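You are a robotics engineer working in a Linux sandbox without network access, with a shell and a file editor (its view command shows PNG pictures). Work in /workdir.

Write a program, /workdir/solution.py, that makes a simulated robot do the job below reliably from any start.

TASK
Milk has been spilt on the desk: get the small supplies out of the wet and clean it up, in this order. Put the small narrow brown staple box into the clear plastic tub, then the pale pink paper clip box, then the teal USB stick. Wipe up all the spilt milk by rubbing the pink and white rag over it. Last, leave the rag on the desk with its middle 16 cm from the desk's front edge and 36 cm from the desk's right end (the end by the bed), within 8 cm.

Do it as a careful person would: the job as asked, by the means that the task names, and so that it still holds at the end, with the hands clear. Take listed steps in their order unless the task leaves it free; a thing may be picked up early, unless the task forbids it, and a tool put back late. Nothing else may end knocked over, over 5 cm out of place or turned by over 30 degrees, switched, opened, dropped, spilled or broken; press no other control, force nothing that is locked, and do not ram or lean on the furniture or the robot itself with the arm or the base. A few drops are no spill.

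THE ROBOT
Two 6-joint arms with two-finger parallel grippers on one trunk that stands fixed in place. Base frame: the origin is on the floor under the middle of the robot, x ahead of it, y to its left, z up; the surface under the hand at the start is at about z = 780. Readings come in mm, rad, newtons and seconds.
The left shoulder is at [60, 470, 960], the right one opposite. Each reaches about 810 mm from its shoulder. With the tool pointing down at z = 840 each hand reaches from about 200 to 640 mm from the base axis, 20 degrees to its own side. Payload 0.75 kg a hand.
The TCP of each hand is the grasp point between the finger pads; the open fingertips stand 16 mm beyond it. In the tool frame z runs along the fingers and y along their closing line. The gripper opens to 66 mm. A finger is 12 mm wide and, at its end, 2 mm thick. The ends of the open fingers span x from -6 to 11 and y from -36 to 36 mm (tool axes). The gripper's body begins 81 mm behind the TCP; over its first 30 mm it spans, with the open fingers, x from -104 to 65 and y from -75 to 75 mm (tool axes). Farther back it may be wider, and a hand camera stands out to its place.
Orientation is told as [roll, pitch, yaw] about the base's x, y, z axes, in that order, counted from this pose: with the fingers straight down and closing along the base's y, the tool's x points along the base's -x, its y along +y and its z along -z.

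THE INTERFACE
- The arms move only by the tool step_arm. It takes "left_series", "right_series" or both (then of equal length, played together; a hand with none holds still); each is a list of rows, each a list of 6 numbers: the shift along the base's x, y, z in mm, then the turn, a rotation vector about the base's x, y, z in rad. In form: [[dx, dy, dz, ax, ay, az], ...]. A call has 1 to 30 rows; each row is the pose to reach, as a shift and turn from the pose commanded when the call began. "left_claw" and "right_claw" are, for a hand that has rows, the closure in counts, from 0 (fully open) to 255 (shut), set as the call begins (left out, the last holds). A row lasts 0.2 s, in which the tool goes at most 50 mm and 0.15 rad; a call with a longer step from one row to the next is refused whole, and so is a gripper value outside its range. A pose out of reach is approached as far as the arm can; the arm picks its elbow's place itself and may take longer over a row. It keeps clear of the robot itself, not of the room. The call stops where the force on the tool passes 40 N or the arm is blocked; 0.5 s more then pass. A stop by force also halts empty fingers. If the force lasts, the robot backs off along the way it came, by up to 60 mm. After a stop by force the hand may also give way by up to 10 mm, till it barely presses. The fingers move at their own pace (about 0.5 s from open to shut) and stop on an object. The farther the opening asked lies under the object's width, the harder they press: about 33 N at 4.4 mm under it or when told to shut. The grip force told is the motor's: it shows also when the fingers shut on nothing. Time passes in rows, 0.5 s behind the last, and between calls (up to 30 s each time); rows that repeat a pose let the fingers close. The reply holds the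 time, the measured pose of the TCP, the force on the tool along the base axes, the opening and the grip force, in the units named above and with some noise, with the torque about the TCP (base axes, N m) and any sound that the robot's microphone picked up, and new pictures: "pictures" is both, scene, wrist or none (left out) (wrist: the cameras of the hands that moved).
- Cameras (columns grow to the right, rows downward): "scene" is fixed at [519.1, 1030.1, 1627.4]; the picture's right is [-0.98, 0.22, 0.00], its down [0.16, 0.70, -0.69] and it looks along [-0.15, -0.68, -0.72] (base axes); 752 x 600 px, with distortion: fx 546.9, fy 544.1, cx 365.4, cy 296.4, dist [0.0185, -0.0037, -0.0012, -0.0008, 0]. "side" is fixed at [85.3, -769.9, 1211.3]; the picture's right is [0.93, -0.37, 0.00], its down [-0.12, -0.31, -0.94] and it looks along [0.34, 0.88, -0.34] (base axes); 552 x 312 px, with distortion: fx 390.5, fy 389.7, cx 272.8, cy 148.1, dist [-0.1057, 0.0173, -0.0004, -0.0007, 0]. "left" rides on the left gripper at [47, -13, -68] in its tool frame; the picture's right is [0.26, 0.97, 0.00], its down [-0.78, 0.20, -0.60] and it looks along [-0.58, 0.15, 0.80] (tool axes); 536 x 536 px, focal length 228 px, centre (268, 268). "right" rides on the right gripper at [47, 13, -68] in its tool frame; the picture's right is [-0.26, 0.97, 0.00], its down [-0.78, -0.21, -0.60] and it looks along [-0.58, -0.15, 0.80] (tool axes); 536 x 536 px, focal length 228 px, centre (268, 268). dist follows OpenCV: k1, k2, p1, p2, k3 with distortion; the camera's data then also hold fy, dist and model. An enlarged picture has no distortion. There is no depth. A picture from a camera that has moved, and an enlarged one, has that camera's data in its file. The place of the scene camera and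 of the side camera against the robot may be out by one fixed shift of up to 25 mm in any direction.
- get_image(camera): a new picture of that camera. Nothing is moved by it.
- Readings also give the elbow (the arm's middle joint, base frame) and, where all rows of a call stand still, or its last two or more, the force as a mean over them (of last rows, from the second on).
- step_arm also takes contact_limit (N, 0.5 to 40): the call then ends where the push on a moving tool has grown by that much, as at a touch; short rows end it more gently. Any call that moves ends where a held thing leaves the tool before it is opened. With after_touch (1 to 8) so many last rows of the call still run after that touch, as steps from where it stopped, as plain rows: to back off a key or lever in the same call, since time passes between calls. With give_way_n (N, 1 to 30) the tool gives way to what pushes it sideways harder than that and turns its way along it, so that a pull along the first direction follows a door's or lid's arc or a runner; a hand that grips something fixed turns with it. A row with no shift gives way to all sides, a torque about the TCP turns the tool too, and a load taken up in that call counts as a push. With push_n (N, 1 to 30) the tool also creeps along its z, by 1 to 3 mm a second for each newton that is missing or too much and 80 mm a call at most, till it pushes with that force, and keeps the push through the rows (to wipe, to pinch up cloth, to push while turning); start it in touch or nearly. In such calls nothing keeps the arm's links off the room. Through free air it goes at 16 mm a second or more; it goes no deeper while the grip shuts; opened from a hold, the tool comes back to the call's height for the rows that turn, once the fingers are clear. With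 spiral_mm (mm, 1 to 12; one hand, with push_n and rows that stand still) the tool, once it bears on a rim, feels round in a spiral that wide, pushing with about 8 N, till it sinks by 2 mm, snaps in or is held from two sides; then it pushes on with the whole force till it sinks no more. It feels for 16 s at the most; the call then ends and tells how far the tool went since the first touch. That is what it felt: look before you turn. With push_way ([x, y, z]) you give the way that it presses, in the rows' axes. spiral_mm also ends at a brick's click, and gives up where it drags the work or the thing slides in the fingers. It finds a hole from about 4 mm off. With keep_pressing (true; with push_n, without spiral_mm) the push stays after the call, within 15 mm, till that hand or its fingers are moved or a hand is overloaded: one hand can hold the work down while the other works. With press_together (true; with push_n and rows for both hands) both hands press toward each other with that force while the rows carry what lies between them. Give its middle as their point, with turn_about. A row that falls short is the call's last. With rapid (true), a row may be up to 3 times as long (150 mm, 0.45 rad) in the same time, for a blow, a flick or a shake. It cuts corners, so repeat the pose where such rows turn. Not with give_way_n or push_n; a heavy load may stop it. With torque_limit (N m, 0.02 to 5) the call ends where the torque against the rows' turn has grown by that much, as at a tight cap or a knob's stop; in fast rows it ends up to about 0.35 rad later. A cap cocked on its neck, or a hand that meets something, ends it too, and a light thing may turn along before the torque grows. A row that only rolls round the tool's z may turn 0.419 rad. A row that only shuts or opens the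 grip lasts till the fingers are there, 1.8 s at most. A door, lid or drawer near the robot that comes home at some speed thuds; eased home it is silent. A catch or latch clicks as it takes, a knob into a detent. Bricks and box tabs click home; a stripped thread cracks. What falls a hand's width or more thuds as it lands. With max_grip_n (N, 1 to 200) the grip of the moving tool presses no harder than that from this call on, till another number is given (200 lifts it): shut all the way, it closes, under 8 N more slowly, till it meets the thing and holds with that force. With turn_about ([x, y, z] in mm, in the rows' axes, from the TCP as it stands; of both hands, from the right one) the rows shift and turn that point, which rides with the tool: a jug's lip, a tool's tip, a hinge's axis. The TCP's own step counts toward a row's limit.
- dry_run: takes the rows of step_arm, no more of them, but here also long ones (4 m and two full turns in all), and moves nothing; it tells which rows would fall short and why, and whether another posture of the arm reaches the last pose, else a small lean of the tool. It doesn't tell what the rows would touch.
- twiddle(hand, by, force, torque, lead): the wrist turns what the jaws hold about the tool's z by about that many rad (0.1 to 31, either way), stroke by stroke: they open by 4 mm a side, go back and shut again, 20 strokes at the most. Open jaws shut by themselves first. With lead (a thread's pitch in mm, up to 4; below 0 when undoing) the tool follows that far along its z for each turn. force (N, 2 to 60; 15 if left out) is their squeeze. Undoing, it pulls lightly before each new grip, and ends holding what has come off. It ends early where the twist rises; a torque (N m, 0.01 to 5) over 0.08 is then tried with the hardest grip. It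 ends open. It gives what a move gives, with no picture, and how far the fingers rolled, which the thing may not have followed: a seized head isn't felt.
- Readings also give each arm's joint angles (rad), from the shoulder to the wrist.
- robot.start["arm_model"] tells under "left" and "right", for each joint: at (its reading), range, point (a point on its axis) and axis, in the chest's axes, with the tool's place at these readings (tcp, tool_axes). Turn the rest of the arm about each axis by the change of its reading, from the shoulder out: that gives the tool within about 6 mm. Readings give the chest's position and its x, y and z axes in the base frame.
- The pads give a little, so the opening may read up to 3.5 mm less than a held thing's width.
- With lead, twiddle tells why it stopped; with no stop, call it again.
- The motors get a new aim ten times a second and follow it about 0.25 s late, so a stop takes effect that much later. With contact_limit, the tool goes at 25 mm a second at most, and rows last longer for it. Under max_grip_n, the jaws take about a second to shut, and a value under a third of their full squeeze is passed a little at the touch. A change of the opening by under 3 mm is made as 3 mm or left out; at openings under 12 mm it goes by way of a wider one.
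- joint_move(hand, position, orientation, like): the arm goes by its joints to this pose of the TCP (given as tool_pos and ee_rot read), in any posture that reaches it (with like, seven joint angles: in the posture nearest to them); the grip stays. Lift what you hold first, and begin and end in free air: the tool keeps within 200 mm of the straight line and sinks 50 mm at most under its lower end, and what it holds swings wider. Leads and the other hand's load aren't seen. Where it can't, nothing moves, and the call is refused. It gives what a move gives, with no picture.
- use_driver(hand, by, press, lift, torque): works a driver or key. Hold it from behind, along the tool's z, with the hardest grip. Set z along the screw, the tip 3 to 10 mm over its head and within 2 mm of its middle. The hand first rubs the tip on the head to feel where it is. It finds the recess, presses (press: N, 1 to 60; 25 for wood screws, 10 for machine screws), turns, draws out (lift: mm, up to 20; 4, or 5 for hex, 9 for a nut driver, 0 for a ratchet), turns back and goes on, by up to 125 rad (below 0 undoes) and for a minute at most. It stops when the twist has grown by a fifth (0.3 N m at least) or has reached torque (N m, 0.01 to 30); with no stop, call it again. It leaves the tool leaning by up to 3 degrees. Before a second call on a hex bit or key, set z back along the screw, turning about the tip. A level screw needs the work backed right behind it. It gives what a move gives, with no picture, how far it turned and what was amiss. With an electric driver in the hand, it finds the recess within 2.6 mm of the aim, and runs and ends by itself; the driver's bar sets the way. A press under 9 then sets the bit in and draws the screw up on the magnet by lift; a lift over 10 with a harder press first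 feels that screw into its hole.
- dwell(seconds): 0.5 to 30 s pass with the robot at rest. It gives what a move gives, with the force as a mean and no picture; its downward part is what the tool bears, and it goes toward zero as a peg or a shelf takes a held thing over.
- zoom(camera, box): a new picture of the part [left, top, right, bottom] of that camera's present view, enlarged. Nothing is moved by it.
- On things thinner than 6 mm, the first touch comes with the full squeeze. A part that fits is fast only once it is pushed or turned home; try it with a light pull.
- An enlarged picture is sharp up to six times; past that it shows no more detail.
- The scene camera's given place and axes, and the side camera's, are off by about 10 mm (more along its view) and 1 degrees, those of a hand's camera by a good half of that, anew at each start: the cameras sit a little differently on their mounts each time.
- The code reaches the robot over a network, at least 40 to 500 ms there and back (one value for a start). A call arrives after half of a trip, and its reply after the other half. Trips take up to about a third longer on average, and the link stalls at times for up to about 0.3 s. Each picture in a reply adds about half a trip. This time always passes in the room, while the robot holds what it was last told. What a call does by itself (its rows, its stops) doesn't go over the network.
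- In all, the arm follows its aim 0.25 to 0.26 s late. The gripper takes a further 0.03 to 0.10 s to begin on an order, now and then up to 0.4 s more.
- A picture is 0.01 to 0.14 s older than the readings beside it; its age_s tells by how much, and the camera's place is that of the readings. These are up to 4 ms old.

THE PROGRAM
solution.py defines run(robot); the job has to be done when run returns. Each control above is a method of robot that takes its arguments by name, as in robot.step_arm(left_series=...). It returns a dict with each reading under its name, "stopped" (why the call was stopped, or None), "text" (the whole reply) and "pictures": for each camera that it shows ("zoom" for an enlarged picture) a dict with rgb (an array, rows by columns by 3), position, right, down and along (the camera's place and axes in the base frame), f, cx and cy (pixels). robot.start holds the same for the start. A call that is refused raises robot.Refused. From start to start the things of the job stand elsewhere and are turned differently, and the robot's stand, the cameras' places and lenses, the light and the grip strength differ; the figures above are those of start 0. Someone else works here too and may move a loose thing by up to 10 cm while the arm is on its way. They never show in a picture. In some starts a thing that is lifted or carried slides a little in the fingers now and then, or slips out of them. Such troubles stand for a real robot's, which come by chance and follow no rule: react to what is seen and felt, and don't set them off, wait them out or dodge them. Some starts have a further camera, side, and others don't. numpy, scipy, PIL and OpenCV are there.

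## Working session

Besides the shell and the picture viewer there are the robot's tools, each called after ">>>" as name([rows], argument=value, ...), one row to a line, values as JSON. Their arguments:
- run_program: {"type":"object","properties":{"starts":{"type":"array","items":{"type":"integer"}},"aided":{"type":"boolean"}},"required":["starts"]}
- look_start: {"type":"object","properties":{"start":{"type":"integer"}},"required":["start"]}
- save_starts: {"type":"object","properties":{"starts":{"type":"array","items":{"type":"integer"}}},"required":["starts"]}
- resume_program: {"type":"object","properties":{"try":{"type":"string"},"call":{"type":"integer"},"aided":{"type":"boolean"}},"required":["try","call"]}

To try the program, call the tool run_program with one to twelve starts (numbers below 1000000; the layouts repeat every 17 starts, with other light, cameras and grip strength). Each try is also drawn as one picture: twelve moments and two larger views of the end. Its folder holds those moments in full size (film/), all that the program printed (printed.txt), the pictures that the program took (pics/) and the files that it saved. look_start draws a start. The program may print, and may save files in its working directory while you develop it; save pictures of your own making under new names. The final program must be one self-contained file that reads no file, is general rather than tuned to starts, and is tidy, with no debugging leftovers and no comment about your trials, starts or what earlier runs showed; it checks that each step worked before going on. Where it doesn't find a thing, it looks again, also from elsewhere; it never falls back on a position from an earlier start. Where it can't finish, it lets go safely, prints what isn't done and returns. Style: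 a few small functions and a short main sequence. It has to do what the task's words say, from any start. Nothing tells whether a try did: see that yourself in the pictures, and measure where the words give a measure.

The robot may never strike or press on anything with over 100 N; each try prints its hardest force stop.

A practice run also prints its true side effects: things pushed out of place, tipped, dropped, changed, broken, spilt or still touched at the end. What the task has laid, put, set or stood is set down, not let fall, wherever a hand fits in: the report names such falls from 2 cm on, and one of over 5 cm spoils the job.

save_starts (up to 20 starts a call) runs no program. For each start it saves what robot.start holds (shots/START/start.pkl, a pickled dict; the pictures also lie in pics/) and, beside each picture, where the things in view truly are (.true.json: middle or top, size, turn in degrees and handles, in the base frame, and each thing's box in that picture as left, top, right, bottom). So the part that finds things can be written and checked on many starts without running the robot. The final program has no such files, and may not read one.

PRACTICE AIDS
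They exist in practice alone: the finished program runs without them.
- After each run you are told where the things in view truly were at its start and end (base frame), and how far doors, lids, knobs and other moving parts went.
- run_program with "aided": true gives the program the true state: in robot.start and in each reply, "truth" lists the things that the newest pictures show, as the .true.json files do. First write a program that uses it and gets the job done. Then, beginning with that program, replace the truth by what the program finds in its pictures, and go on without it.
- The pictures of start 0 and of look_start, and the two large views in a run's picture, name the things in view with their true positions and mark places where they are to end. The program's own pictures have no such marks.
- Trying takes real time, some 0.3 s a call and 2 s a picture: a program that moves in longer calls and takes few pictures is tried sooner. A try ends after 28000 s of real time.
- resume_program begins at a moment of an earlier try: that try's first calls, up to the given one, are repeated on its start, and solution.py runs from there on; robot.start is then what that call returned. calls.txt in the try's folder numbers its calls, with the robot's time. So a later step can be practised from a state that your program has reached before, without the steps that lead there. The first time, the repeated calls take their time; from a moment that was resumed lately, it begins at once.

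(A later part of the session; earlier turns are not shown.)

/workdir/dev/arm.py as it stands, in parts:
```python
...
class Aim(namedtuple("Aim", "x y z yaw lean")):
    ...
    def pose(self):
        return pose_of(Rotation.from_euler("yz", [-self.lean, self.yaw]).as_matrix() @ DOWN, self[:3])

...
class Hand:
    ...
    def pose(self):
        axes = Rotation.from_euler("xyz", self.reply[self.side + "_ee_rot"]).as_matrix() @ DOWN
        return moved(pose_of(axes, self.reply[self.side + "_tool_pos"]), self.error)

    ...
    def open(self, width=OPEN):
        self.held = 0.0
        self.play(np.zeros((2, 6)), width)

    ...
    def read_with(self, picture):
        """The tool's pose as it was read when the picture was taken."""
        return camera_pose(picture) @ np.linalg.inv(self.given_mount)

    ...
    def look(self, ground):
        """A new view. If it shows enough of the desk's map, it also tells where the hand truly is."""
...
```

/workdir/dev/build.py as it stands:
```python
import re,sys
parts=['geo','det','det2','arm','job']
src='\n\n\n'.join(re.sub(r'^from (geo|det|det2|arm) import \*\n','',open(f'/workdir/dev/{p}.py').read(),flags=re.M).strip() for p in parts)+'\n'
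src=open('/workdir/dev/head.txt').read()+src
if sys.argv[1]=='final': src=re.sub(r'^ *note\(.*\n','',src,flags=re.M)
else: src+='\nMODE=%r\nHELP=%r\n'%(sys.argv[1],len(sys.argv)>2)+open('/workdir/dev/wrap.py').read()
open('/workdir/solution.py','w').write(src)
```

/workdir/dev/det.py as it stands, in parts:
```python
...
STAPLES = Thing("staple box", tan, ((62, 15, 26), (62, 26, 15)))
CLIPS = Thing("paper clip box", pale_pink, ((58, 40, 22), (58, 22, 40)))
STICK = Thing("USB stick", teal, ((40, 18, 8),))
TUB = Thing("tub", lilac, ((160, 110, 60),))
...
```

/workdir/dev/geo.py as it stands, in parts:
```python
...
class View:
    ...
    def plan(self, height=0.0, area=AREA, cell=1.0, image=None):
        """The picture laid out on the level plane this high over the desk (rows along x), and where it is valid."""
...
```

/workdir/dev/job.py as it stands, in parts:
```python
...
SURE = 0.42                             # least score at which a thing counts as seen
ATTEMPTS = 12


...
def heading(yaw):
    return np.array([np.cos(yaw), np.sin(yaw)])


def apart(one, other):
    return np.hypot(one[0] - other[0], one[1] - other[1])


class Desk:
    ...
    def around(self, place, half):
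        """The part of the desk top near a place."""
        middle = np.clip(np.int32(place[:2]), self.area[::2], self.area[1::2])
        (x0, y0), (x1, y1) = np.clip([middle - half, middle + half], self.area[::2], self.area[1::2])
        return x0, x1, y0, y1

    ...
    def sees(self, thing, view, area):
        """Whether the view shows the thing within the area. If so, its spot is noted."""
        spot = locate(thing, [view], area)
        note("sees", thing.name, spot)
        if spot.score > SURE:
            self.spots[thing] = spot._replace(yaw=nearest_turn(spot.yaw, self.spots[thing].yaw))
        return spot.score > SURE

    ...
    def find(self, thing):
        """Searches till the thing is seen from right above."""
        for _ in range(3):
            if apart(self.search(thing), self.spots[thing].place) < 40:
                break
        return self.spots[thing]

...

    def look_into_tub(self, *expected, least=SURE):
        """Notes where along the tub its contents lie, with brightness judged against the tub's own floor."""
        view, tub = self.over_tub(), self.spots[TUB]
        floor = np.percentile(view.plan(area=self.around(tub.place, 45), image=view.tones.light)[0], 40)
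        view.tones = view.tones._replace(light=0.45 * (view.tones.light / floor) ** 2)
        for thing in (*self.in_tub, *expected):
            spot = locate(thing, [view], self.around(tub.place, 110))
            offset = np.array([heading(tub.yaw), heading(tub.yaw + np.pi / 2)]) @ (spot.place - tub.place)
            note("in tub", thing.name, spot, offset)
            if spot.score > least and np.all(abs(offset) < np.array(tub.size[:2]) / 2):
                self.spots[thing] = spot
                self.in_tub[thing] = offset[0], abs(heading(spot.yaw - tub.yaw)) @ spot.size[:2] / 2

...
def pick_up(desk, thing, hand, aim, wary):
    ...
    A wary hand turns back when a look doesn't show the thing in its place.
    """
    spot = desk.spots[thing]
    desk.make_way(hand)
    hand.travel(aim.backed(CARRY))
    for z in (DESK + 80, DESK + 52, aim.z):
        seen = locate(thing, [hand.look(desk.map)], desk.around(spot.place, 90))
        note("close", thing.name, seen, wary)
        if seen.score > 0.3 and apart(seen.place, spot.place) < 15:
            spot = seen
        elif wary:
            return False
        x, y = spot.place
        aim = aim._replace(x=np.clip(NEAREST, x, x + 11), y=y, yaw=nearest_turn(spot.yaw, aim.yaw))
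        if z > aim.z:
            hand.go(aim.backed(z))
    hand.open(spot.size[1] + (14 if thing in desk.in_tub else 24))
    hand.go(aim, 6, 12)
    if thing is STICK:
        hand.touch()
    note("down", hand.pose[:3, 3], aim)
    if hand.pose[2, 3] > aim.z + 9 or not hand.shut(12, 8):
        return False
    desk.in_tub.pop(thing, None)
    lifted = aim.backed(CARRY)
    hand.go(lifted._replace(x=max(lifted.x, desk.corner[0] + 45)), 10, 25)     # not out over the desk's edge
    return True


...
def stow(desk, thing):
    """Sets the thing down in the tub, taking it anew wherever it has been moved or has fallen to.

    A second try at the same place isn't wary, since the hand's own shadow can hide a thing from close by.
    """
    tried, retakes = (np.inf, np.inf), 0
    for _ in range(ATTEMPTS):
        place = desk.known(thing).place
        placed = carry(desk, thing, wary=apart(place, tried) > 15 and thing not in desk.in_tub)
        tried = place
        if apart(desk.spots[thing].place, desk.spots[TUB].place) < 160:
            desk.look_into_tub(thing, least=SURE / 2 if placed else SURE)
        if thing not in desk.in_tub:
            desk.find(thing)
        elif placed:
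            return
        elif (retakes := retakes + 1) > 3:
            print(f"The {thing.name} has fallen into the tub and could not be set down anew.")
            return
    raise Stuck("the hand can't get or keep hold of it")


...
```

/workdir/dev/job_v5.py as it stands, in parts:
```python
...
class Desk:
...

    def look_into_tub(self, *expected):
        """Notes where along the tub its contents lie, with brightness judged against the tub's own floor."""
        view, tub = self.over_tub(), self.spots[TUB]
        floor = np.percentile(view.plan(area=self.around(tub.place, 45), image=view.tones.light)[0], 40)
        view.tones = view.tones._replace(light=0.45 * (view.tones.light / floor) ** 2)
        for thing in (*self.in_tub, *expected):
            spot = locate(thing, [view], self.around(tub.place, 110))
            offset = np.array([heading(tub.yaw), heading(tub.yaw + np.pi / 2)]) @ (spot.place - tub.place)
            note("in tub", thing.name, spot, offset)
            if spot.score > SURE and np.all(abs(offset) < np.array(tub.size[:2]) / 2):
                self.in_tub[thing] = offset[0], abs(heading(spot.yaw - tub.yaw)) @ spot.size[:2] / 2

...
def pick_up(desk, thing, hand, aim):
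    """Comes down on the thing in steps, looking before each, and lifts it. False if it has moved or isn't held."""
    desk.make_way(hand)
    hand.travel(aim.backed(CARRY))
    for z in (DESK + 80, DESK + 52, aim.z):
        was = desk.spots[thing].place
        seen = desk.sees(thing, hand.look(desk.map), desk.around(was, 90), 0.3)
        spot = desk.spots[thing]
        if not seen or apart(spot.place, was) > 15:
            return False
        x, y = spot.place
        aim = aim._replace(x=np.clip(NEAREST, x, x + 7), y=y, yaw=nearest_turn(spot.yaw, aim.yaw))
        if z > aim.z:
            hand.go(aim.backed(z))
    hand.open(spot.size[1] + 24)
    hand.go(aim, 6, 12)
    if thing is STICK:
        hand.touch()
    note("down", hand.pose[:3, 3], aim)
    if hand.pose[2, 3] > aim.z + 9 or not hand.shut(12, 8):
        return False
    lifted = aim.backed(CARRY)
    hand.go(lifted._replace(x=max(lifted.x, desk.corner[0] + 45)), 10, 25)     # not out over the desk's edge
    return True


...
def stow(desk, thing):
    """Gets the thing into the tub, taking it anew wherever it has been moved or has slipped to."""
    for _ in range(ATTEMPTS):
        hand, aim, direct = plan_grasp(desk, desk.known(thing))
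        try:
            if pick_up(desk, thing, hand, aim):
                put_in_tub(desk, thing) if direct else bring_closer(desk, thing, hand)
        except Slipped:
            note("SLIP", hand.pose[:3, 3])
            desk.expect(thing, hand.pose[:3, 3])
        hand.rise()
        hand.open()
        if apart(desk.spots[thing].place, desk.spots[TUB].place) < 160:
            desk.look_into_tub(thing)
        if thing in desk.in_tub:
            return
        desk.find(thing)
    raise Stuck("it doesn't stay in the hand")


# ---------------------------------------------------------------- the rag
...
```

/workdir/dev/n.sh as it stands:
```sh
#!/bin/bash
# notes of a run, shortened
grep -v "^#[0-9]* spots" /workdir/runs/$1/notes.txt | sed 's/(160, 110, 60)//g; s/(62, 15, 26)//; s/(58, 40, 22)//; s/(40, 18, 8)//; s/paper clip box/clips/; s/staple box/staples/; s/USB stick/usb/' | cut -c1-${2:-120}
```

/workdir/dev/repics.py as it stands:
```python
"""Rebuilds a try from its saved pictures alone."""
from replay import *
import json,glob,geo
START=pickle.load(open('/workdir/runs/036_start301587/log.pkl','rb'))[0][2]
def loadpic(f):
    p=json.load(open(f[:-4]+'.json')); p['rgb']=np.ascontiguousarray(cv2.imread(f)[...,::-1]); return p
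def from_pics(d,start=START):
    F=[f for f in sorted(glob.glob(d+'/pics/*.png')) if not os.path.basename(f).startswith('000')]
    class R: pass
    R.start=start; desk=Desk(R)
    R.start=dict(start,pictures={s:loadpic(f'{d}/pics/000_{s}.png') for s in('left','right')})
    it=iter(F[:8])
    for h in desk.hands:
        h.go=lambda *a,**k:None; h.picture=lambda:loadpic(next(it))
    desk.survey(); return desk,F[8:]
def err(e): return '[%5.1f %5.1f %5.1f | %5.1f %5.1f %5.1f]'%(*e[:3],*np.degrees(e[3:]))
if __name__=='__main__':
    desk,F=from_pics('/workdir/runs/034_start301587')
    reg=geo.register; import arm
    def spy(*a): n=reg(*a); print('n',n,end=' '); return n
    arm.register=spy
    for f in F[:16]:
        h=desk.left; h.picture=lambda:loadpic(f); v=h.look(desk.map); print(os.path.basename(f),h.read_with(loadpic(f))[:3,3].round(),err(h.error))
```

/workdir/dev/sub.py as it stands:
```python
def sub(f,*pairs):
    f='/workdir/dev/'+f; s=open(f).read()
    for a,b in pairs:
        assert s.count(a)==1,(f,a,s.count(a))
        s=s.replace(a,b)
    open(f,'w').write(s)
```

```bash
cd /workdir/dev; python3 - <<'E'
from sub import sub
sub('job.py',
('def look_into_tub(self, *expected, least=SURE):','def look_into_tub(self, *expected):'),
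('''            if spot.score > least and np.all(abs(offset) < np.array(tub.size[:2]) / 2):
                self.spots[thing] = spot
''','''            if spot.score > LIKELY and np.all(abs(offset) < np.array(tub.size[:2]) / 2):
'''),
('ATTEMPTS = 12\n','LIKELY = 0.3                            # the same, in the tub or right under the hand\nATTEMPTS = 12\n'),
('seen.score > 0.3 and','seen.score > LIKELY and'),
('hand.open(spot.size[1] + (14 if thing in desk.in_tub else 24))','hand.open(spot.size[1] + 24)'),
('    desk.in_tub.pop(thing, None)\n',''),
('has been moved or has fallen to.','has been moved or has slipped to.'),
('    tried, retakes = (np.inf, np.inf), 0\n','    tried = (np.inf, np.inf)\n'),
(' > 15 and thing not in desk.in_tub)',' > 15)'),
('''            desk.look_into_tub(thing, least=SURE / 2 if placed else SURE)
        if thing not in desk.in_tub:
            desk.find(thing)
        elif placed:
            return
        elif (retakes := retakes + 1) > 3:
            print(f"The {thing.name} has fallen into the tub and could not be set down anew.")
            return
''','''            desk.look_into_tub(thing)
        if thing in desk.in_tub:
            if not placed:
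                print(f"The {thing.name} was not set down: it slipped and fell into the tub.")
            return
        desk.find(thing)
'''))
E
cat > evtub.py <<'E'
"""In-tub scores of all three things in every view from above the tub, from the saved pictures."""
from repics import *
from multiprocessing import Pool
loc=job.locate
def one(d):
    job.locate=lambda t,v,a:loc(t,v,a) if t is TUB else None
    try: desk,F=from_pics(d)
    except Exception as e: return []
    job.locate=loc; out=[]
    for f in F[:45]:
        if 'left' not in os.path.basename(f): continue
        h=desk.left; p=loadpic(f); h.picture=lambda:p; pose=h.read_with(p); tub=desk.spots[TUB]
        v=h.look(desk.map)
        if not(1030<pose[2,3]<1060 and apart(pose[:2,3],tub.place)<110): continue
        if not desk.sees(TUB,v,desk.around(tub.place,220)): continue
        tub=desk.spots[TUB]
        floor=np.percentile(v.plan(area=desk.around(tub.place,45),image=v.tones.light)[0],40)
        v.tones=v.tones._replace(light=0.45*(v.tones.light/floor)**2); row=[]
        for th in(STAPLES,CLIPS,STICK):
            s=loc(th,[v],desk.around(tub.place,110)); o=np.array([heading(tub.yaw),heading(tub.yaw+np.pi/2)])@(s.place-tub.place)
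            row.append(s.score if np.all(abs(o)<(80,55)) else 0)
        out.append((d.split('/')[-1],os.path.basename(f),*row))
    return out
if __name__=='__main__':
    cv2.setNumThreads(1)
    D=sorted(d for d in glob.glob('/workdir/runs/0[23]*') if d.split('/')[-1][:3] in('020','021','022','023','026','027','034'))
    with Pool(2) as p: R=sum(p.map(one,D,1),[])
    pickle.dump(R,open('/tmp/evtub.pkl','wb')); A=np.array([r[2:] for r in R]); print(len(R))
    for k in range(3): print(np.histogram(A[:,k],[-1,.05,.1,.15,.2,.25,.3,.35,.42,.5,.6,2])[0])
    for r in R:
        if any(0.2<x<0.5 for x in r[2:]): print(r[0],r[1],np.round(r[2:],2))
E
time python3 evtub.py
```

```text
143
[ 16   0   0   0   0   0   0   0   0   5 122]
[ 2  9 25 17  6  0  0  0  0  0 84]
[103   0   0   0   0   0   0   0   0   5  35]
020_start304 056_left.png [0.63 0.22 0.  ]
021_start307 097_left.png [0.66 0.21 0.  ]
021_start310 096_left.png [0.62 0.23 0.  ]
023_start90217 054_left.png [0.64 0.22 0.  ]
027_start231457 053_left.png [0.75 0.21 0.  ]
034_start710976 058_left.png [0.8  0.22 0.  ]
real	6m17.025s
user	12m11.721s
sys	0m3.017s
```

```bash
cd /workdir/dev; python3 -c "
from sub import sub
sub('job.py',('LIKELY = 0.3 ','LIKELY = 0.35'))"; cd ..; python3 dev/build.py clips; grep -n "^LIKELY\|^SURE\|^NEAREST\|^MATCHES" solution.py
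```

```text
438:NEAREST = 242.0                         # least x at which the hand, turned any way, clears the robot's own stand
443:MATCHES = 22                            # least number of matches on the desk's pattern that fixes a camera's pose
608:SURE = 0.42                             # least score at which a thing counts as seen
609:LIKELY = 0.35                           # the same, in the tub or right under the hand
```

>>> resume_program(try="034_start301587", call=62, aided=true)

```text
start 301587: the program ran to its end; ended at 276 s after 103 calls; force stops 0; side effects: none; picture: runs/041_start301587/film.png
truly, at the start (base frame, mm): staple box middle [403.0, 170.0, 793.0], turned 58.0 degrees; clear tub middle [359.0, 324.0, 810.0], turned 49.0 degrees; paper clip box middle [243.0, 169.0, 791.0], turned 140.0 degrees; usb stick middle [275.0, 49.0, 784.0], turned -90.0 degrees; pink rag middle [569.0, -217.0, 788.0], its own corners [[487.0, -151.0, 781.0], [535.0, -273.0, 781.0], [646.0, -292.0, 785.0], [647.0, -140.0, 781.0]], 46% lying open; front desk strip top [355.0, 335.0, 780.0], turned -90.0 degrees
truly, at the end (base frame, mm): staple box middle [375.0, 304.0, 797.0], turned -131.0 degrees; clear tub middle [349.0, 331.0, 810.0], turned 49.0 degrees; paper clip box middle [358.0, 332.0, 795.0], turned -40.0 degrees; usb stick middle [320.0, 362.0, 788.0], turned -14.0 degrees; pink rag middle [569.0, -217.0, 788.0], its own corners [[487.0, -151.0, 781.0], [535.0, -273.0, 781.0], [646.0, -292.0, 785.0], [647.0, -140.0, 781.0]], 46% lying open; front desk strip top [355.0, 335.0, 780.0], turned -90.0 degrees; near power lead middle [586.0, 353.0, 786.0]; crumpled plastic bag middle [596.0, 338.0, 784.0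], its own corners [[509.0, 441.0, 787.0], [519.0, 252.0, 780.0], [680.0, 234.0, 781.0], [678.0, 433.0, 780.0]], 80% lying open; near lead plug middle [609.0, 333.0, 800.0], turned 35.0 degrees; near lead connector middle [654.0, 368.0, 789.0], turned -174.0 degrees; small bubble wrap scrap middle [665.0, 395.0, 798.0], its own corners [[611.0, 410.0, 790.0], [646.0, 342.0, 809.0], [718.0, 381.0, 787.0], [681.0, 448.0, 783.0]], 95% lying open; near video lead plug middle [687.0, 281.0, 788.0], turned 172.0 degrees; large bubble wrap middle [683.0, 539.0, 805.0], its own corners [[530.0, 653.0, 842.0], [504.0, 472.0, 820.0], [831.0, 404.0, 830.0], [865.0, 622.0, 838.0]], 86% lying open; far video lead plug middle [715.0, 433.0, 787.0], turned -22.0 degrees; far lead connector middle [699.0, 249.0, 789.0], turned 178.0 degrees; video lead middle [657.0, 154.0, 784.0]
truly, parts that move: lower blue folder cover turns from 0 (shut) to 178 (open) degrees: -0 at the start, -0 to -0 on the way, -0 at the end; upper blue folder cover turns from 0 (shut) to 178 (open) degrees: -0 at the start, -0 to -0 on the way, -0 at the end; right ctrl key slides from 0 (shut) to 3 (open) mm: -0 at the start, -0 to -0 on the way, -0 at the end; left key slides from 0 (shut) to 3 (open) mm: -0 at the start, -0 to -0 on the way, -0 at the end; down key slides from 0 (shut) to 3 (open) mm: -0 at the start, -0 to -0 on the way, -0 at the end; right key slides from 0 (shut) to 3 (open) mm: -0 at the start, -0 to -0 on the way, -0 at the end; number pad zero key slides from 0 (shut) to 3 (open) mm: -0 at the start, -0 to -0 on the way, -0 at the end; number pad dot key slides from 0 (shut) to 3 (open) mm: -0 at the start, -0 to -0 on the way, -0 at the end
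['arm_model', 'chest axes', 'chest position', "left joints allow a turn about the tool's z of", 'left_ee_rot', 'left_elbow', 'left_finger_force', 'left_force', 'left_joint angles', 'left_moment', 'left_tool_pos', 'left_width', 'pictures', 'right_ee_rot', 'right_elbow', 'right_finger_force', 'right_force', 'right_joint angles', 'right_moment', 'right_tool_pos', 'right_width', 'stopped', 'taken', 'text', 'time_s', 'truth']
```

```bash
cd /workdir; dev/n.sh 041_start301587 110 | grep -v "tub" | head -30; python3 dev/build.py final; cp solution.py dev/final_v4.py; md5sum solution.py; awk 'length>120' solution.py; grep -n "note(" solution.py; diff dev/final_v3.py solution.py | grep '^>' | cut -c3-
```

```text
#23 close clips S([219.0 180.0] 55.0  0.65) True
#25 close clips S([220.5 181.5] 54.0  0.54) True
#27 MISS clips S([222.0 182.5] 54.0  0.28) [221.0, 181.0, 789.0]
#27 close clips S([222.0 182.5] 54.0  0.28) True
#32 MISS clips S([219.0 179.0] 54.0  0.39) [221.0, 181.0, 789.0]
#32 sees clips S([219.0 179.0] 54.0  0.39)
#34 sees clips S([225.0 181.0] 72.0 (58, 22, 40) 0.48)
#36 MISS clips S([219.0 180.0] 52.0  0.38) [221.0, 181.0, 789.0]
#36 sees clips S([219.0 180.0] 52.0  0.38)
#38 sees clips S([223.5 179.5] 73.0 (58, 22, 40) 0.49)
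#40 MISS clips S([217.5 179.5] 85.0 (58, 22, 40) 0.37) [221.0, 181.0, 789.0]
#40 sees clips S([217.5 179.5] 85.0 (58, 22, 40) 0.37)
#42 sees clips S([223.5 179.5] 71.0 (58, 22, 40) 0.49)
#44 close clips S([220.5 180.5] 56.0  0.66) False
#46 close clips S([222.0 181.5] 55.0  0.56) False
#48 MISS clips S([223.5 182.5] 56.0  0.30) [221.0, 181.0, 789.0]
#48 close clips S([223.5 182.5] 56.0  0.30) False
#53 down [232.0 181.9 811.2] A(233.0 181.5 805.0 -125.0 0.00)
#66 set 39.4 [352.7 327.7 814.5] A(355.4 325.2 806.0 49.0 0.00)
#74 close usb S([276.0 55.0] 90.0  0.85) True
#77 close usb S([274.5 55.0] 90.0  0.85) True
#79 close usb S([274.5 55.0] 90.0  0.84) True
#84 down [274.1 55.1 797.6] A(274.5 55.0 800.0 -90.0 0.00)
#98 set 17.4 [316.9 356.0 803.4] A(321.0 355.1 806.0 49.0 0.00)
bc759abad88a5c873a85292c3344bb02  solution.py
NEAREST = 242.0                         # least x at which the hand, turned any way, clears the robot's own stand
MATCHES = 22                            # least number of matches on the desk's pattern that fixes a camera's pose
        """A new view. If it shows enough of the desk's map, it also tells where the hand truly is."""
        fitted = self.view(picture)
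        if register([fitted], [ground], 40) >= MATCHES:
            self.error = step_between(self.read_with(picture), fitted.pose @ np.linalg.inv(self.mount))
LIKELY = 0.35                           # the same, in the tub or right under the hand
    def sees(self, thing, view, area):
        if spot.score > SURE:
        return spot.score > SURE
            if spot.score > LIKELY and np.all(abs(offset) < np.array(tub.size[:2]) / 2):
def pick_up(desk, thing, hand, aim, wary):
    """Comes down on the thing in steps, looking before each, and lifts it. False if it isn't held.

    A wary hand turns back when a look doesn't show the thing in its place.
    """
    spot = desk.spots[thing]
        seen = locate(thing, [hand.look(desk.map)], desk.around(spot.place, 90))
        if seen.score > LIKELY and apart(seen.place, spot.place) < 15:
            spot = seen
        elif wary:
        aim = aim._replace(x=np.clip(NEAREST, x, x + 11), y=y, yaw=nearest_turn(spot.yaw, aim.yaw))
def carry(desk, thing, wary):
    """One try at taking the thing to the tub, or closer to it. True if it has been set down in the tub."""
    hand, aim, direct = plan_grasp(desk, desk.spots[thing])
    try:
        carried = pick_up(desk, thing, hand, aim, wary)
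        if carried:
            put_in_tub(desk, thing) if direct else bring_closer(desk, thing, hand)
    except Slipped:
        carried = False
        desk.expect(thing, hand.pose[:3, 3])
    hand.rise()
    hand.open()
    return carried and direct


    """Sets the thing down in the tub, taking it anew wherever it has been moved or has slipped to.

    A second try at the same place isn't wary, since the hand's own shadow can hide a thing from close by.
    """
    tried = (np.inf, np.inf)
        place = desk.known(thing).place
        placed = carry(desk, thing, wary=apart(place, tried) > 15)
        tried = place
            if not placed:
                print(f"The {thing.name} was not set down: it slipped and fell into the tub.")
    raise Stuck("the hand can't get or keep hold of it")
```

>>> run_program(starts=[954542,841324,743430,607526,49306,953251])

```text
start 954542: the program ran to its end; ended at 373 s after 184 calls; force stops 0; side effects: none; picture: runs/042_start954542/film.png
truly, at the start (base frame, mm): staple box middle [409.0, 92.0, 793.0], turned 161.0 degrees; clear tub middle [349.0, 266.0, 810.0], turned 165.0 degrees; paper clip box middle [310.0, 95.0, 791.0], turned -143.0 degrees; usb stick middle [275.0, -1.0, 784.0], turned -90.0 degrees; pink rag middle [569.0, -267.0, 788.0], its own corners [[487.0, -201.0, 781.0], [535.0, -323.0, 781.0], [646.0, -342.0, 785.0], [647.0, -190.0, 781.0]], 46% lying open; front desk strip top [355.0, 285.0, 780.0], turned -90.0 degrees; near power lead middle [586.0, 303.0, 786.0]; crumpled plastic bag middle [596.0, 288.0, 784.0], its own corners [[509.0, 391.0, 787.0], [519.0, 202.0, 780.0], [680.0, 184.0, 781.0], [678.0, 383.0, 780.0]], 80% lying open; near lead plug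 middle [609.0, 283.0, 800.0], turned 35.0 degrees
truly, at the end (base frame, mm): staple box middle [340.0, 233.0, 797.0], turned 167.0 degrees; clear tub middle [352.0, 274.0, 810.0], turned 167.0 degrees; paper clip box middle [348.0, 265.0, 795.0], turned -105.0 degrees; usb stick middle [367.0, 314.0, 788.0], turned -118.0 degrees; pink rag middle [383.0, -16.0, 794.0], its own corners [[387.0, -14.0, 781.0], [343.0, -52.0, 785.0], [438.0, -28.0, 782.0], [399.0, 23.0, 781.0]], 23% lying open; front desk strip top [355.0, 285.0, 780.0], turned -90.0 degrees; lower blue folder cover middle [674.0, -13.0, 796.0], turned to -0.0 degrees (shut 0.0, open 178.0); lower blue folder middle [673.0, -13.0, 794.0], turned -86.0 degrees; upper blue folder cover middle [689.0, -6.0, 801.0], turned to -0.0 degrees (shut 0.0, open 178.0); upper blue folder middle [688.0, -6.0, 799.0], turned -86.0 degrees; near power lead middle [586.0, 303.0, 786.0]; bottom paper sheet middle [688.0, 63.0, 805.0], its own corners [[576.0, 153.0, 794.0], [589.0, -42.0, 795.0], [800.0, -28.0, 816.0], [786.0, 168.0, 815.0]], 100% lying open; top paper sheet middle [689.0, 64.0, 806.0], its own corners [[574.0, 151.0, 794.0], [594.0, -44.0, 796.0], [804.0, -22.0, 817.0], [783.0, 173.0, 815.0]], 100% lying open; middle paper sheet middle [690.0, 65.0, 806.0], its own corners [[572.0, 148.0, 794.0], [598.0, -46.0, 797.0], [808.0, -17.0, 817.0], [781.0, 177.0, 815.0]], 100% lying open; video lead middle [657.0, 104.0, 784.0]; crumpled plastic bag middle [596.0, 288.0, 784.0], its own corners [[509.0, 391.0, 787.0], [519.0, 202.0, 780.0], [680.0, 184.0, 781.0], [678.0, 383.0, 780.0]], 80% lying open
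truly, parts that move: socket one switch turns from -11 (shut) to 11 (open) degrees: -11 at the start, -11 to -11 on the way, -11 at the end; lower blue folder cover turns from 0 (shut) to 178 (open) degrees: -0 at the start, -0 to -0 on the way, -0 at the end; upper blue folder cover turns from 0 (shut) to 178 (open) degrees: -0 at the start, -0 to -0 on the way, -0 at the end; yellow folder cover turns from 0 (shut) to 178 (open) degrees: -0 at the start, -0 to -0 on the way, -0 at the end; down key slides from 0 (shut) to 3 (open) mm: -0 at the start, -0 to -0 on the way, -0 at the end; number pad dot key slides from 0 (shut) to 3 (open) mm: -0 at the start, -0 to -0 on the way, -0 at the end; number pad zero key slides from 0 (shut) to 3 (open) mm: -0 at the start, -0 to -0 on the way, -0 at the end; number pad enter key slides from 0 (shut) to 3 (open) mm: -0 at the start, -0 to -0 on the way, -0 at the end

start 841324: the program ran to its end; ended at 432 s after 218 calls; force stops 0; side effects: none; picture: runs/042_start841324/film.png
truly, at the start (base frame, mm): staple box middle [466.0, 18.0, 793.0], turned -125.0 degrees; clear tub middle [443.0, 341.0, 810.0], turned -90.0 degrees; paper clip box middle [295.0, 108.0, 791.0], turned 114.0 degrees; usb stick middle [325.0, -1.0, 784.0], turned -90.0 degrees; pink rag middle [619.0, -267.0, 788.0], its own corners [[537.0, -201.0, 781.0], [585.0, -323.0, 781.0], [696.0, -342.0, 785.0], [697.0, -190.0, 781.0]], 46% lying open; front desk strip top [405.0, 285.0, 780.0], turned -90.0 degrees; near power lead middle [636.0, 304.0, 786.0]; crumpled plastic bag middle [646.0, 288.0, 784.0], its own corners [[559.0, 391.0, 787.0], [569.0, 202.0, 780.0], [730.0, 184.0, 781.0], [728.0, 384.0,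 780.0]], 80% lying open
truly, at the end (base frame, mm): staple box middle [388.0, 347.0, 797.0], turned -88.0 degrees; clear tub middle [439.0, 343.0, 810.0], turned -89.0 degrees; paper clip box middle [423.0, 354.0, 795.0], turned -3.0 degrees; usb stick middle [469.0, 335.0, 788.0], turned 146.0 degrees; pink rag middle [426.0, -22.0, 793.0], its own corners [[427.0, -16.0, 781.0], [397.0, -37.0, 781.0], [475.0, -45.0, 781.0], [419.0, 15.0, 781.0]], 22% lying open; front desk strip top [405.0, 285.0, 780.0], turned -90.0 degrees; lower blue folder cover middle [724.0, -12.0, 796.0], turned to -0.0 degrees (shut 0.0, open 178.0); lower blue folder middle [723.0, -13.0, 794.0], turned -86.0 degrees; upper blue folder cover middle [739.0, -5.0, 801.0], turned to -0.0 degrees (shut 0.0, open 178.0); upper blue folder middle [738.0, -6.0, 799.0], turned -86.0 degrees
truly, parts that move: lower blue folder cover turns from 0 (shut) to 178 (open) degrees: -0 at the start, -0 to -0 on the way, -0 at the end; upper blue folder cover turns from 0 (shut) to 178 (open) degrees: -0 at the start, -0 to -0 on the way, -0 at the end; yellow folder cover turns from 0 (shut) to 178 (open) degrees: -0 at the start, -0 to -0 on the way, -0 at the end; right ctrl key slides from 0 (shut) to 3 (open) mm: -0 at the start, -0 to -0 on the way, -0 at the end; number pad dot key slides from 0 (shut) to 3 (open) mm: -0 at the start, -0 to -0 on the way, -0 at the end; number pad zero key slides from 0 (shut) to 3 (open) mm: -0 at the start, -0 to -0 on the way, -0 at the end; number pad enter key slides from 0 (shut) to 3 (open) mm: -0 at the start, -0 to -0 on the way, -0 at the end; right key slides from 0 (shut) to 3 (open) mm: -0 at the start, -0 to -0 on the way, -0 at the end

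start 743430: the program ran to its end; ended at 393 s after 181 calls; force stops 0; side effects: none; picture: runs/042_start743430/film.png
truly, at the start (base frame, mm): staple box middle [357.0, 2.0, 793.0], turned -171.0 degrees; clear tub middle [309.0, 257.0, 810.0], turned 89.0 degrees; paper clip box middle [323.0, 90.0, 791.0], turned 109.0 degrees; usb stick middle [275.0, -1.0, 784.0], turned -90.0 degrees; pink rag middle [569.0, -267.0, 788.0], its own corners [[487.0, -201.0, 781.0], [535.0, -323.0, 781.0], [646.0, -342.0, 785.0], [647.0, -190.0, 781.0]], 46% lying open; front desk strip top [355.0, 285.0, 780.0], turned -90.0 degrees; lower blue folder cover middle [674.0, -12.0, 796.0], turned to -0.0 degrees (shut 0.0, open 178.0); lower blue folder middle [673.0, -13.0, 794.0], turned -86.0 degrees
truly, at the end (base frame, mm): staple box middle [260.0, 263.0, 797.0], turned 89.0 degrees; clear tub middle [308.0, 257.0, 810.0], turned 89.0 degrees; paper clip box middle [295.0, 257.0, 795.0], turned -1.0 degrees; usb stick middle [339.0, 248.0, 788.0], turned 174.0 degrees; pink rag middle [381.0, -14.0, 793.0], its own corners [[347.0, -10.0, 781.0], [374.0, -72.0, 781.0], [451.0, -7.0, 786.0], [375.0, 34.0, 783.0]], 26% lying open; front desk strip top [355.0, 285.0, 780.0], turned -90.0 degrees; lower blue folder cover middle [674.0, -12.0, 796.0], turned to -0.0 degrees (shut 0.0, open 178.0); lower blue folder middle [673.0, -13.0, 794.0], turned -86.0 degrees; upper blue folder cover middle [689.0, -5.0, 801.0], turned to -0.0 degrees (shut 0.0, open 178.0); upper blue folder middle [688.0, -6.0, 799.0], turned -86.0 degrees; near power lead middle [586.0, 304.0, 786.0]; bottom paper sheet middle [688.0, 63.0, 805.0], its own corners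 [[576.0, 154.0, 794.0], [589.0, -42.0, 795.0], [800.0, -28.0, 816.0], [786.0, 168.0, 815.0]], 100% lying open; top paper sheet middle [689.0, 65.0, 806.0], its own corners [[574.0, 151.0, 794.0], [594.0, -44.0, 796.0], [804.0, -22.0, 817.0], [783.0, 173.0, 815.0]], 100% lying open; middle paper sheet middle [690.0, 65.0, 806.0], its own corners [[572.0, 148.0, 794.0], [598.0, -46.0, 797.0], [808.0, -17.0, 817.0], [781.0, 177.0, 815.0]], 100% lying open; crumpled plastic bag middle [596.0, 288.0, 784.0], its own corners [[509.0, 391.0, 787.0], [519.0, 202.0, 780.0], [680.0, 184.0, 781.0], [678.0, 384.0, 780.0]], 80% lying open; video lead middle [657.0, 104.0, 784.0]
truly, parts that move: lower blue folder cover turns from 0 (shut) to 178 (open) degrees: -0 at the start, -0 to -0 on the way, -0 at the end; socket one switch turns from -11 (shut) to 11 (open) degrees: -11 at the start, -11 to -11 on the way, -11 at the end; upper blue folder cover turns from 0 (shut) to 178 (open) degrees: -0 at the start, -0 to -0 on the way, -0 at the end; right ctrl key slides from 0 (shut) to 3 (open) mm: -0 at the start, -0 to -0 on the way, -0 at the end; yellow folder cover turns from 0 (shut) to 178 (open) degrees: -0 at the start, -0 to -0 on the way, -0 at the end; left key slides from 0 (shut) to 3 (open) mm: -0 at the start, -0 to -0 on the way, -0 at the end; number pad dot key slides from 0 (shut) to 3 (open) mm: -0 at the start, -0 to -0 on the way, -0 at the end; number pad zero key slides from 0 (shut) to 3 (open) mm: -0 at the start, -0 to -0 on the way, -0 at the end

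start 607526: the program ran to its end; ended at 393 s after 211 calls; force stops 0; side effects: none; picture: runs/042_start607526/film.png
truly, at the start (base frame, mm): staple box middle [516.0, -22.0, 793.0], turned -23.0 degrees; clear tub middle [355.0, 305.0, 810.0], turned -95.0 degrees; paper clip box middle [480.0, 134.0, 791.0], turned 15.0 degrees; usb stick middle [325.0, 49.0, 784.0], turned -90.0 degrees; pink rag middle [619.0, -217.0, 788.0], its own corners [[537.0, -151.0, 781.0], [585.0, -273.0, 781.0], [696.0, -292.0, 785.0], [697.0, -140.0, 781.0]], 46% lying open; front desk strip top [405.0, 335.0, 780.0], turned -90.0 degrees
truly, at the end (base frame, mm): staple box middle [388.0, 306.0, 797.0], turned -95.0 degrees; clear tub middle [346.0, 308.0, 810.0], turned -95.0 degrees; paper clip box middle [351.0, 306.0, 795.0], turned -6.0 degrees; usb stick middle [302.0, 306.0, 788.0], turned -1.0 degrees; pink rag middle [437.0, 22.0, 794.0], its own corners [[459.0, 30.0, 781.0], [410.0, -15.0, 781.0], [465.0, 12.0, 782.0], [441.0, 77.0, 781.0]], 21% lying open; front desk strip top [405.0, 335.0, 780.0], turned -90.0 degrees; lower blue folder cover middle [724.0, 38.0, 796.0], turned to -0.0 degrees (shut 0.0, open 178.0); lower blue folder middle [723.0, 37.0, 794.0], turned -86.0 degrees; video lead middle [707.0, 154.0, 784.0]; bottom paper sheet middle [738.0, 113.0, 805.0], its own corners [[626.0, 204.0, 794.0], [639.0, 8.0, 795.0], [850.0, 22.0, 816.0], [836.0, 218.0, 815.0]], 100% lying open; top paper sheet middle [739.0, 115.0, 806.0], its own corners [[624.0, 201.0, 794.0], [644.0, 6.0, 796.0], [854.0, 28.0, 817.0], [833.0, 223.0, 815.0]], 100% lying open; upper blue folder cover middle [739.0, 45.0, 801.0], turned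 to -0.0 degrees (shut 0.0, open 178.0); middle paper sheet middle [740.0, 115.0, 806.0], its own corners [[622.0, 198.0, 794.0], [648.0, 4.0, 797.0], [858.0, 33.0, 817.0], [831.0, 227.0, 815.0]], 100% lying open; upper blue folder middle [738.0, 44.0, 799.0], turned -86.0 degrees; yellow folder cover middle [771.0, 47.0, 807.0], turned to -0.0 degrees (shut 0.0, open 178.0); yellow folder middle [770.0, 47.0, 805.0], turned -84.0 degrees
truly, parts that move: lower blue folder cover turns from 0 (shut) to 178 (open) degrees: -0 at the start, -0 to -0 on the way, -0 at the end; left key slides from 0 (shut) to 3 (open) mm: -0 at the start, -0 to -0 on the way, -0 at the end; upper blue folder cover turns from 0 (shut) to 178 (open) degrees: -0 at the start, -0 to -0 on the way, -0 at the end; right ctrl key slides from 0 (shut) to 3 (open) mm: -0 at the start, -0 to -0 on the way, -0 at the end; down key slides from 0 (shut) to 3 (open) mm: -0 at the start, -0 to -0 on the way, -0 at the end; right key slides from 0 (shut) to 3 (open) mm: -0 at the start, -0 to -0 on the way, -0 at the end; number pad zero key slides from 0 (shut) to 3 (open) mm: -0 at the start, -0 to -0 on the way, -0 at the end; number pad dot key slides from 0 (shut) to 3 (open) mm: -0 at the start, -0 to -0 on the way, -0 at the end

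start 49306: the program ran to its end; ended at 379 s after 212 calls; force stops 0; side effects: none; picture: runs/042_start49306/film.png
truly, at the start (base frame, mm): staple box middle [453.0, -65.0, 793.0], turned -117.0 degrees; clear tub middle [418.0, 359.0, 810.0], turned 5.0 degrees; paper clip box middle [343.0, 45.0, 791.0], turned 17.0 degrees; usb stick middle [275.0, -1.0, 784.0], turned -90.0 degrees; pink rag middle [569.0, -267.0, 788.0], its own corners [[487.0, -201.0, 781.0], [535.0, -323.0, 781.0], [646.0, -342.0, 785.0], [647.0, -190.0, 781.0]], 46% lying open; front desk strip top [355.0, 285.0, 780.0], turned -90.0 degrees; near power lead middle [586.0, 304.0, 786.0]; crumpled plastic bag middle [596.0, 288.0, 784.0], its own corners [[509.0, 391.0, 787.0], [519.0, 202.0, 780.0], [680.0, 184.0, 781.0], [678.0, 384.0, 780.0]], 80% lying open; near lead plug middle [609.0, 283.0, 800.0], turned 35.0 degrees; video lead middle [657.0, 104.0, 784.0]; bottom paper sheet middle [688.0, 63.0, 805.0], its own corners [[576.0, 154.0, 794.0], [589.0, -42.0, 795.0], [800.0, -28.0, 816.0], [786.0, 168.0, 815.0]], 100% lying open; top paper sheet middle [689.0, 65.0, 806.0], its own corners [[574.0, 151.0, 794.0], [594.0, -44.0, 796.0], [804.0, -22.0, 817.0], [783.0, 173.0, 815.0]], 100% lying open; middle paper sheet middle [690.0, 65.0, 806.0], its own corners [[572.0, 148.0, 794.0], [598.0, -46.0, 797.0], [808.0, -17.0, 817.0], [781.0, 177.0, 815.0]], 100% lying open; near video lead plug middle [687.0, 231.0, 788.0], turned 172.0 degrees; near lead connector middle [654.0, 318.0, 789.0], turned -174.0 degrees; lower blue folder cover middle [674.0, -12.0, 796.0], turned to -0.0 degrees (shut 0.0, open 178.0)
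truly, at the end (base frame, mm): staple box middle [416.0, 326.0, 797.0], turned 5.0 degrees; clear tub middle [417.0, 367.0, 810.0], turned 6.0 degrees; paper clip box middle [414.0, 363.0, 795.0], turned 96.0 degrees; usb stick middle [417.0, 410.0, 788.0], turned -111.0 degrees; pink rag middle [397.0, -24.0, 795.0], its own corners [[388.0, -26.0, 781.0], [362.0, -68.0, 783.0], [446.0, 7.0, 781.0], [376.0, 21.0, 781.0]], 21% lying open; front desk strip top [355.0, 285.0, 780.0], turned -90.0 degrees; near power lead middle [586.0, 304.0, 786.0]; crumpled plastic bag middle [596.0, 288.0, 784.0], its own corners [[509.0, 391.0, 787.0], [519.0, 202.0, 780.0], [680.0, 184.0, 781.0], [678.0, 384.0, 780.0]], 80% lying open; lower blue folder cover middle [674.0, -12.0, 796.0], turned to -0.0 degrees (shut 0.0, open 178.0); near lead plug middle [609.0, 283.0, 800.0], turned 35.0 degrees; lower blue folder middle [673.0, -13.0, 794.0], turned -86.0 degrees; upper blue folder cover middle [689.0, -5.0, 801.0], turned to -0.0 degrees (shut 0.0, open 178.0); upper blue folder middle [688.0, -6.0, 799.0], turned -86.0 degrees; bottom paper sheet middle [688.0, 63.0, 805.0], its own corners [[576.0, 154.0, 794.0], [589.0, -42.0, 795.0], [800.0, -28.0, 816.0], [786.0, 168.0, 815.0]], 100% lying open; top paper sheet middle [689.0, 65.0, 806.0], its own corners [[574.0, 151.0, 794.0], [594.0, -44.0, 796.0], [804.0, -22.0, 817.0], [783.0, 173.0, 815.0]], 100% lying open; middle paper sheet middle [690.0, 65.0, 806.0], its own corners [[572.0, 148.0, 794.0], [598.0, -46.0, 797.0], [808.0, -17.0, 817.0], [781.0, 177.0, 815.0]], 100% lying open
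truly, parts that move: lower blue folder cover turns from 0 (shut) to 178 (open) degrees: -0 at the start, -0 to -0 on the way, -0 at the end; socket one switch turns from -11 (shut) to 11 (open) degrees: -11 at the start, -11 to -11 on the way, -11 at the end; upper blue folder cover turns from 0 (shut) to 178 (open) degrees: -0 at the start, -0 to -0 on the way, -0 at the end; right ctrl key slides from 0 (shut) to 3 (open) mm: -0 at the start, -0 to -0 on the way, -0 at the end; yellow folder cover turns from 0 (shut) to 178 (open) degrees: -0 at the start, -0 to -0 on the way, -0 at the end; left key slides from 0 (shut) to 3 (open) mm: -0 at the start, -0 to -0 on the way, -0 at the end; down key slides from 0 (shut) to 3 (open) mm: -0 at the start, -0 to -0 on the way, -0 at the end; number pad dot key slides from 0 (shut) to 3 (open) mm: -0 at the start, -0 to -0 on the way, -0 at the end

start 953251: the program ran to its end; ended at 379 s after 211 calls; force stops 0; side effects: none; picture: runs/042_start953251/film.png
truly, at the start (base frame, mm): staple box middle [480.0, -25.0, 793.0], turned 24.0 degrees; clear tub middle [273.0, 205.0, 810.0], turned 1.0 degrees; paper clip box middle [387.0, -21.0, 791.0], turned -134.0 degrees; usb stick middle [275.0, -51.0, 784.0], turned -90.0 degrees; pink rag middle [569.0, -317.0, 788.0], its own corners [[487.0, -251.0, 781.0], [535.0, -373.0, 781.0], [646.0, -392.0, 785.0], [647.0, -240.0, 781.0]], 46% lying open; front desk strip top [355.0, 235.0, 780.0], turned -90.0 degrees; right key middle [735.0, -286.0, 796.0], slid to -0.0 (shut 0.0, open 3.0); down key middle [735.0, -267.0, 796.0], slid to -0.0 (shut 0.0, open 3.0); left key middle [735.0, -248.0, 796.0], slid to -0.0 (shut 0.0, open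 3.0); number pad zero key middle [735.0, -319.0, 796.0], slid to -0.0 (shut 0.0, open 3.0); right ctrl key middle [735.0, -219.0, 796.0], slid to -0.0 (shut 0.0, open 3.0); number pad dot key middle [735.0, -347.0, 796.0], slid to -0.0 (shut 0.0, open 3.0)
truly, at the end (base frame, mm): staple box middle [270.0, 166.0, 797.0], turned -178.0 degrees; clear tub middle [271.0, 210.0, 810.0], turned 1.0 degrees; paper clip box middle [271.0, 206.0, 795.0], turned -90.0 degrees; usb stick middle [271.0, 252.0, 788.0], turned -153.0 degrees; pink rag middle [380.0, -70.0, 792.0], its own corners [[384.0, -79.0, 781.0], [372.0, -100.0, 782.0], [406.0, -80.0, 781.0], [384.0, -20.0, 781.0]], 22% lying open; front desk strip top [355.0, 235.0, 780.0], turned -90.0 degrees; lower blue folder cover middle [674.0, -62.0, 796.0], turned to -0.0 degrees (shut 0.0, open 178.0); lower blue folder middle [673.0, -63.0, 794.0], turned -86.0 degrees; upper blue folder cover middle [689.0, -55.0, 801.0], turned to -0.0 degrees (shut 0.0, open 178.0); upper blue folder middle [688.0, -56.0, 799.0], turned -86.0 degrees; bottom paper sheet middle [688.0, 13.0, 805.0], its own corners [[576.0, 104.0, 794.0], [589.0, -92.0, 795.0], [800.0, -78.0, 816.0], [786.0, 118.0, 815.0]], 100% lying open; top paper sheet middle [689.0, 15.0, 806.0], its own corners [[574.0, 101.0, 794.0], [594.0, -94.0, 796.0], [804.0, -72.0, 817.0], [783.0, 123.0, 815.0]], 100% lying open; middle paper sheet middle [690.0, 15.0, 806.0], its own corners [[572.0, 98.0, 794.0], [598.0, -96.0, 797.0], [808.0, -67.0, 817.0], [781.0, 127.0, 815.0]], 100% lying open; video lead middle [657.0, 54.0, 784.0]; near power lead middle [586.0, 254.0, 786.0]; yellow folder cover middle [721.0, -53.0, 807.0], turned to -0.0 degrees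 (shut 0.0, open 178.0)
truly, parts that move: right key slides from 0 (shut) to 3 (open) mm: -0 at the start, -0 to -0 on the way, -0 at the end; down key slides from 0 (shut) to 3 (open) mm: -0 at the start, -0 to -0 on the way, -0 at the end; left key slides from 0 (shut) to 3 (open) mm: -0 at the start, -0 to -0 on the way, -0 at the end; number pad zero key slides from 0 (shut) to 3 (open) mm: -0 at the start, -0 to -0 on the way, -0 at the end; right ctrl key slides from 0 (shut) to 3 (open) mm: -0 at the start, -0 to -0 on the way, -0 at the end; number pad dot key slides from 0 (shut) to 3 (open) mm: -0 at the start, -0 to -0 on the way, -0 at the end; socket one switch turns from -11 (shut) to 11 (open) degrees: -11 at the start, -11 to -11 on the way, -11 at the end; lower blue folder cover turns from 0 (shut) to 178 (open) degrees: -0 at the start, -0 to -0 on the way, -0 at the end
```

```bash
cd /workdir && md5sum solution.py dev/final_v4.py && ls runs | tail -20 && cat dev/judge.py
```

```text
bc759abad88a5c873a85292c3344bb02  solution.py
bc759abad88a5c873a85292c3344bb02  dev/final_v4.py
034_start710976
034_start786238
034_start843434
034_start902921
035_start786238
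036_start301587
036_start416448
037_start301587
038_start301587
039_start7
040_start16
040_start7
040_start786238
041_start301587
042_start49306
042_start607526
042_start743430
042_start841324
042_start953251
042_start954542
"""From a try's saved pictures alone: the milk's place before, after the first pass and after the last."""
import sys,glob,json,os
sys.path.insert(0,'/workdir/dev')
from replay import *
def load(f):
    p=json.load(open(f[:-4]+'.json')); p['rgb']=cv2.imread(f)[...,::-1]
    return View(p,camera_pose(p))
ims=[];lab=[]
for d in sorted(sum((glob.glob(f'/workdir/runs/{a}*') for a in sys.argv[1:]),[])):
    F=sorted(glob.glob(d+'/pics/*_left.png')); R=sorted(glob.glob(d+'/pics/*_right.png'))
    V=[load(f) for f in F]; last=V[-1] if apart(V[-1].pose[:3,3],V[-2].pose[:3,3])<25 else V[-2]
    looks=[v for v in V[6:] if apart(v.pose[:3,3],last.pose[:3,3])<25 and abs(v.pose[2,3]-last.pose[2,3])<25]
    S=[load(f) for f in R[:5]][-4:]; register(S); b=beige_of(S)
    for v in S: v.tones=tones_of(v,b)
    m=milk_spot(S,(230,600,-330,20)).place; m=np.int32(m); a=(m[0]-130,m[0]+130,m[1]-130,m[1]+130)
    ground=desk_map(S); out=[]
    for v in looks:
        register([v],[ground],70); f,ok=v.plan(0,a,1.0,blur(v.rgb,1.2))
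        x,y=np.mgrid[-130:130,-130:130]; r=np.hypot(x,y)
        red=f[...,0]; dark=grown(ok&(red<0.55*np.percentile(red[ok],90)),-3); hue=np.log(f[...,2]+4)-np.log(red+4)
        beige=grown(grown(ok&~dark&(hue>-0.8)&(red>0.75*np.percentile(red[ok],90)),-2),22); film=np.zeros_like(hue)
        for kind in (dark&beige&(y>20),dark&~(beige&(y>20))):
            if (kind&(r>85)).any(): film[kind]=hue[kind]-np.median(hue[kind&(r>85)])
        film=blur(film,3)/(blur(np.float32(dark),3)+1e-3)*dark
        out.append('%.0f%%'%(100*np.mean(film[dark&(r<70)]>0.08)))
        if os.environ.get('FILM'): ims.append(np.dstack([grey(0.5+3*film)]*3)); lab.append('')
    print(os.path.basename(d),'film on dark cloth after each pass:',' '.join(out))
    ims+=[(S[1].plan(0,a)[0][...,::-1]).clip(0,255).astype(np.uint8),(f[...,::-1]*1.1).clip(0,255).astype(np.uint8)]; lab+=[d.split('start')[1]+' before','after']
sheet(ims,'/workdir/view/a.png',8,(190,190),lab)
```

```bash
cd /workdir && python3 dev/judge.py 042_start
```

```text
042_start49306 film on dark cloth after each pass: 30% 0% 0%
042_start607526 film on dark cloth after each pass: 18% 0% 0%
042_start743430 film on dark cloth after each pass: 7% 0% 0%
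042_start841324 film on dark cloth after each pass: 7% 0% 0%
042_start953251 film on dark cloth after each pass: 61% 4% 3%
042_start954542 film on dark cloth after each pass: 26% 1% 1%
```

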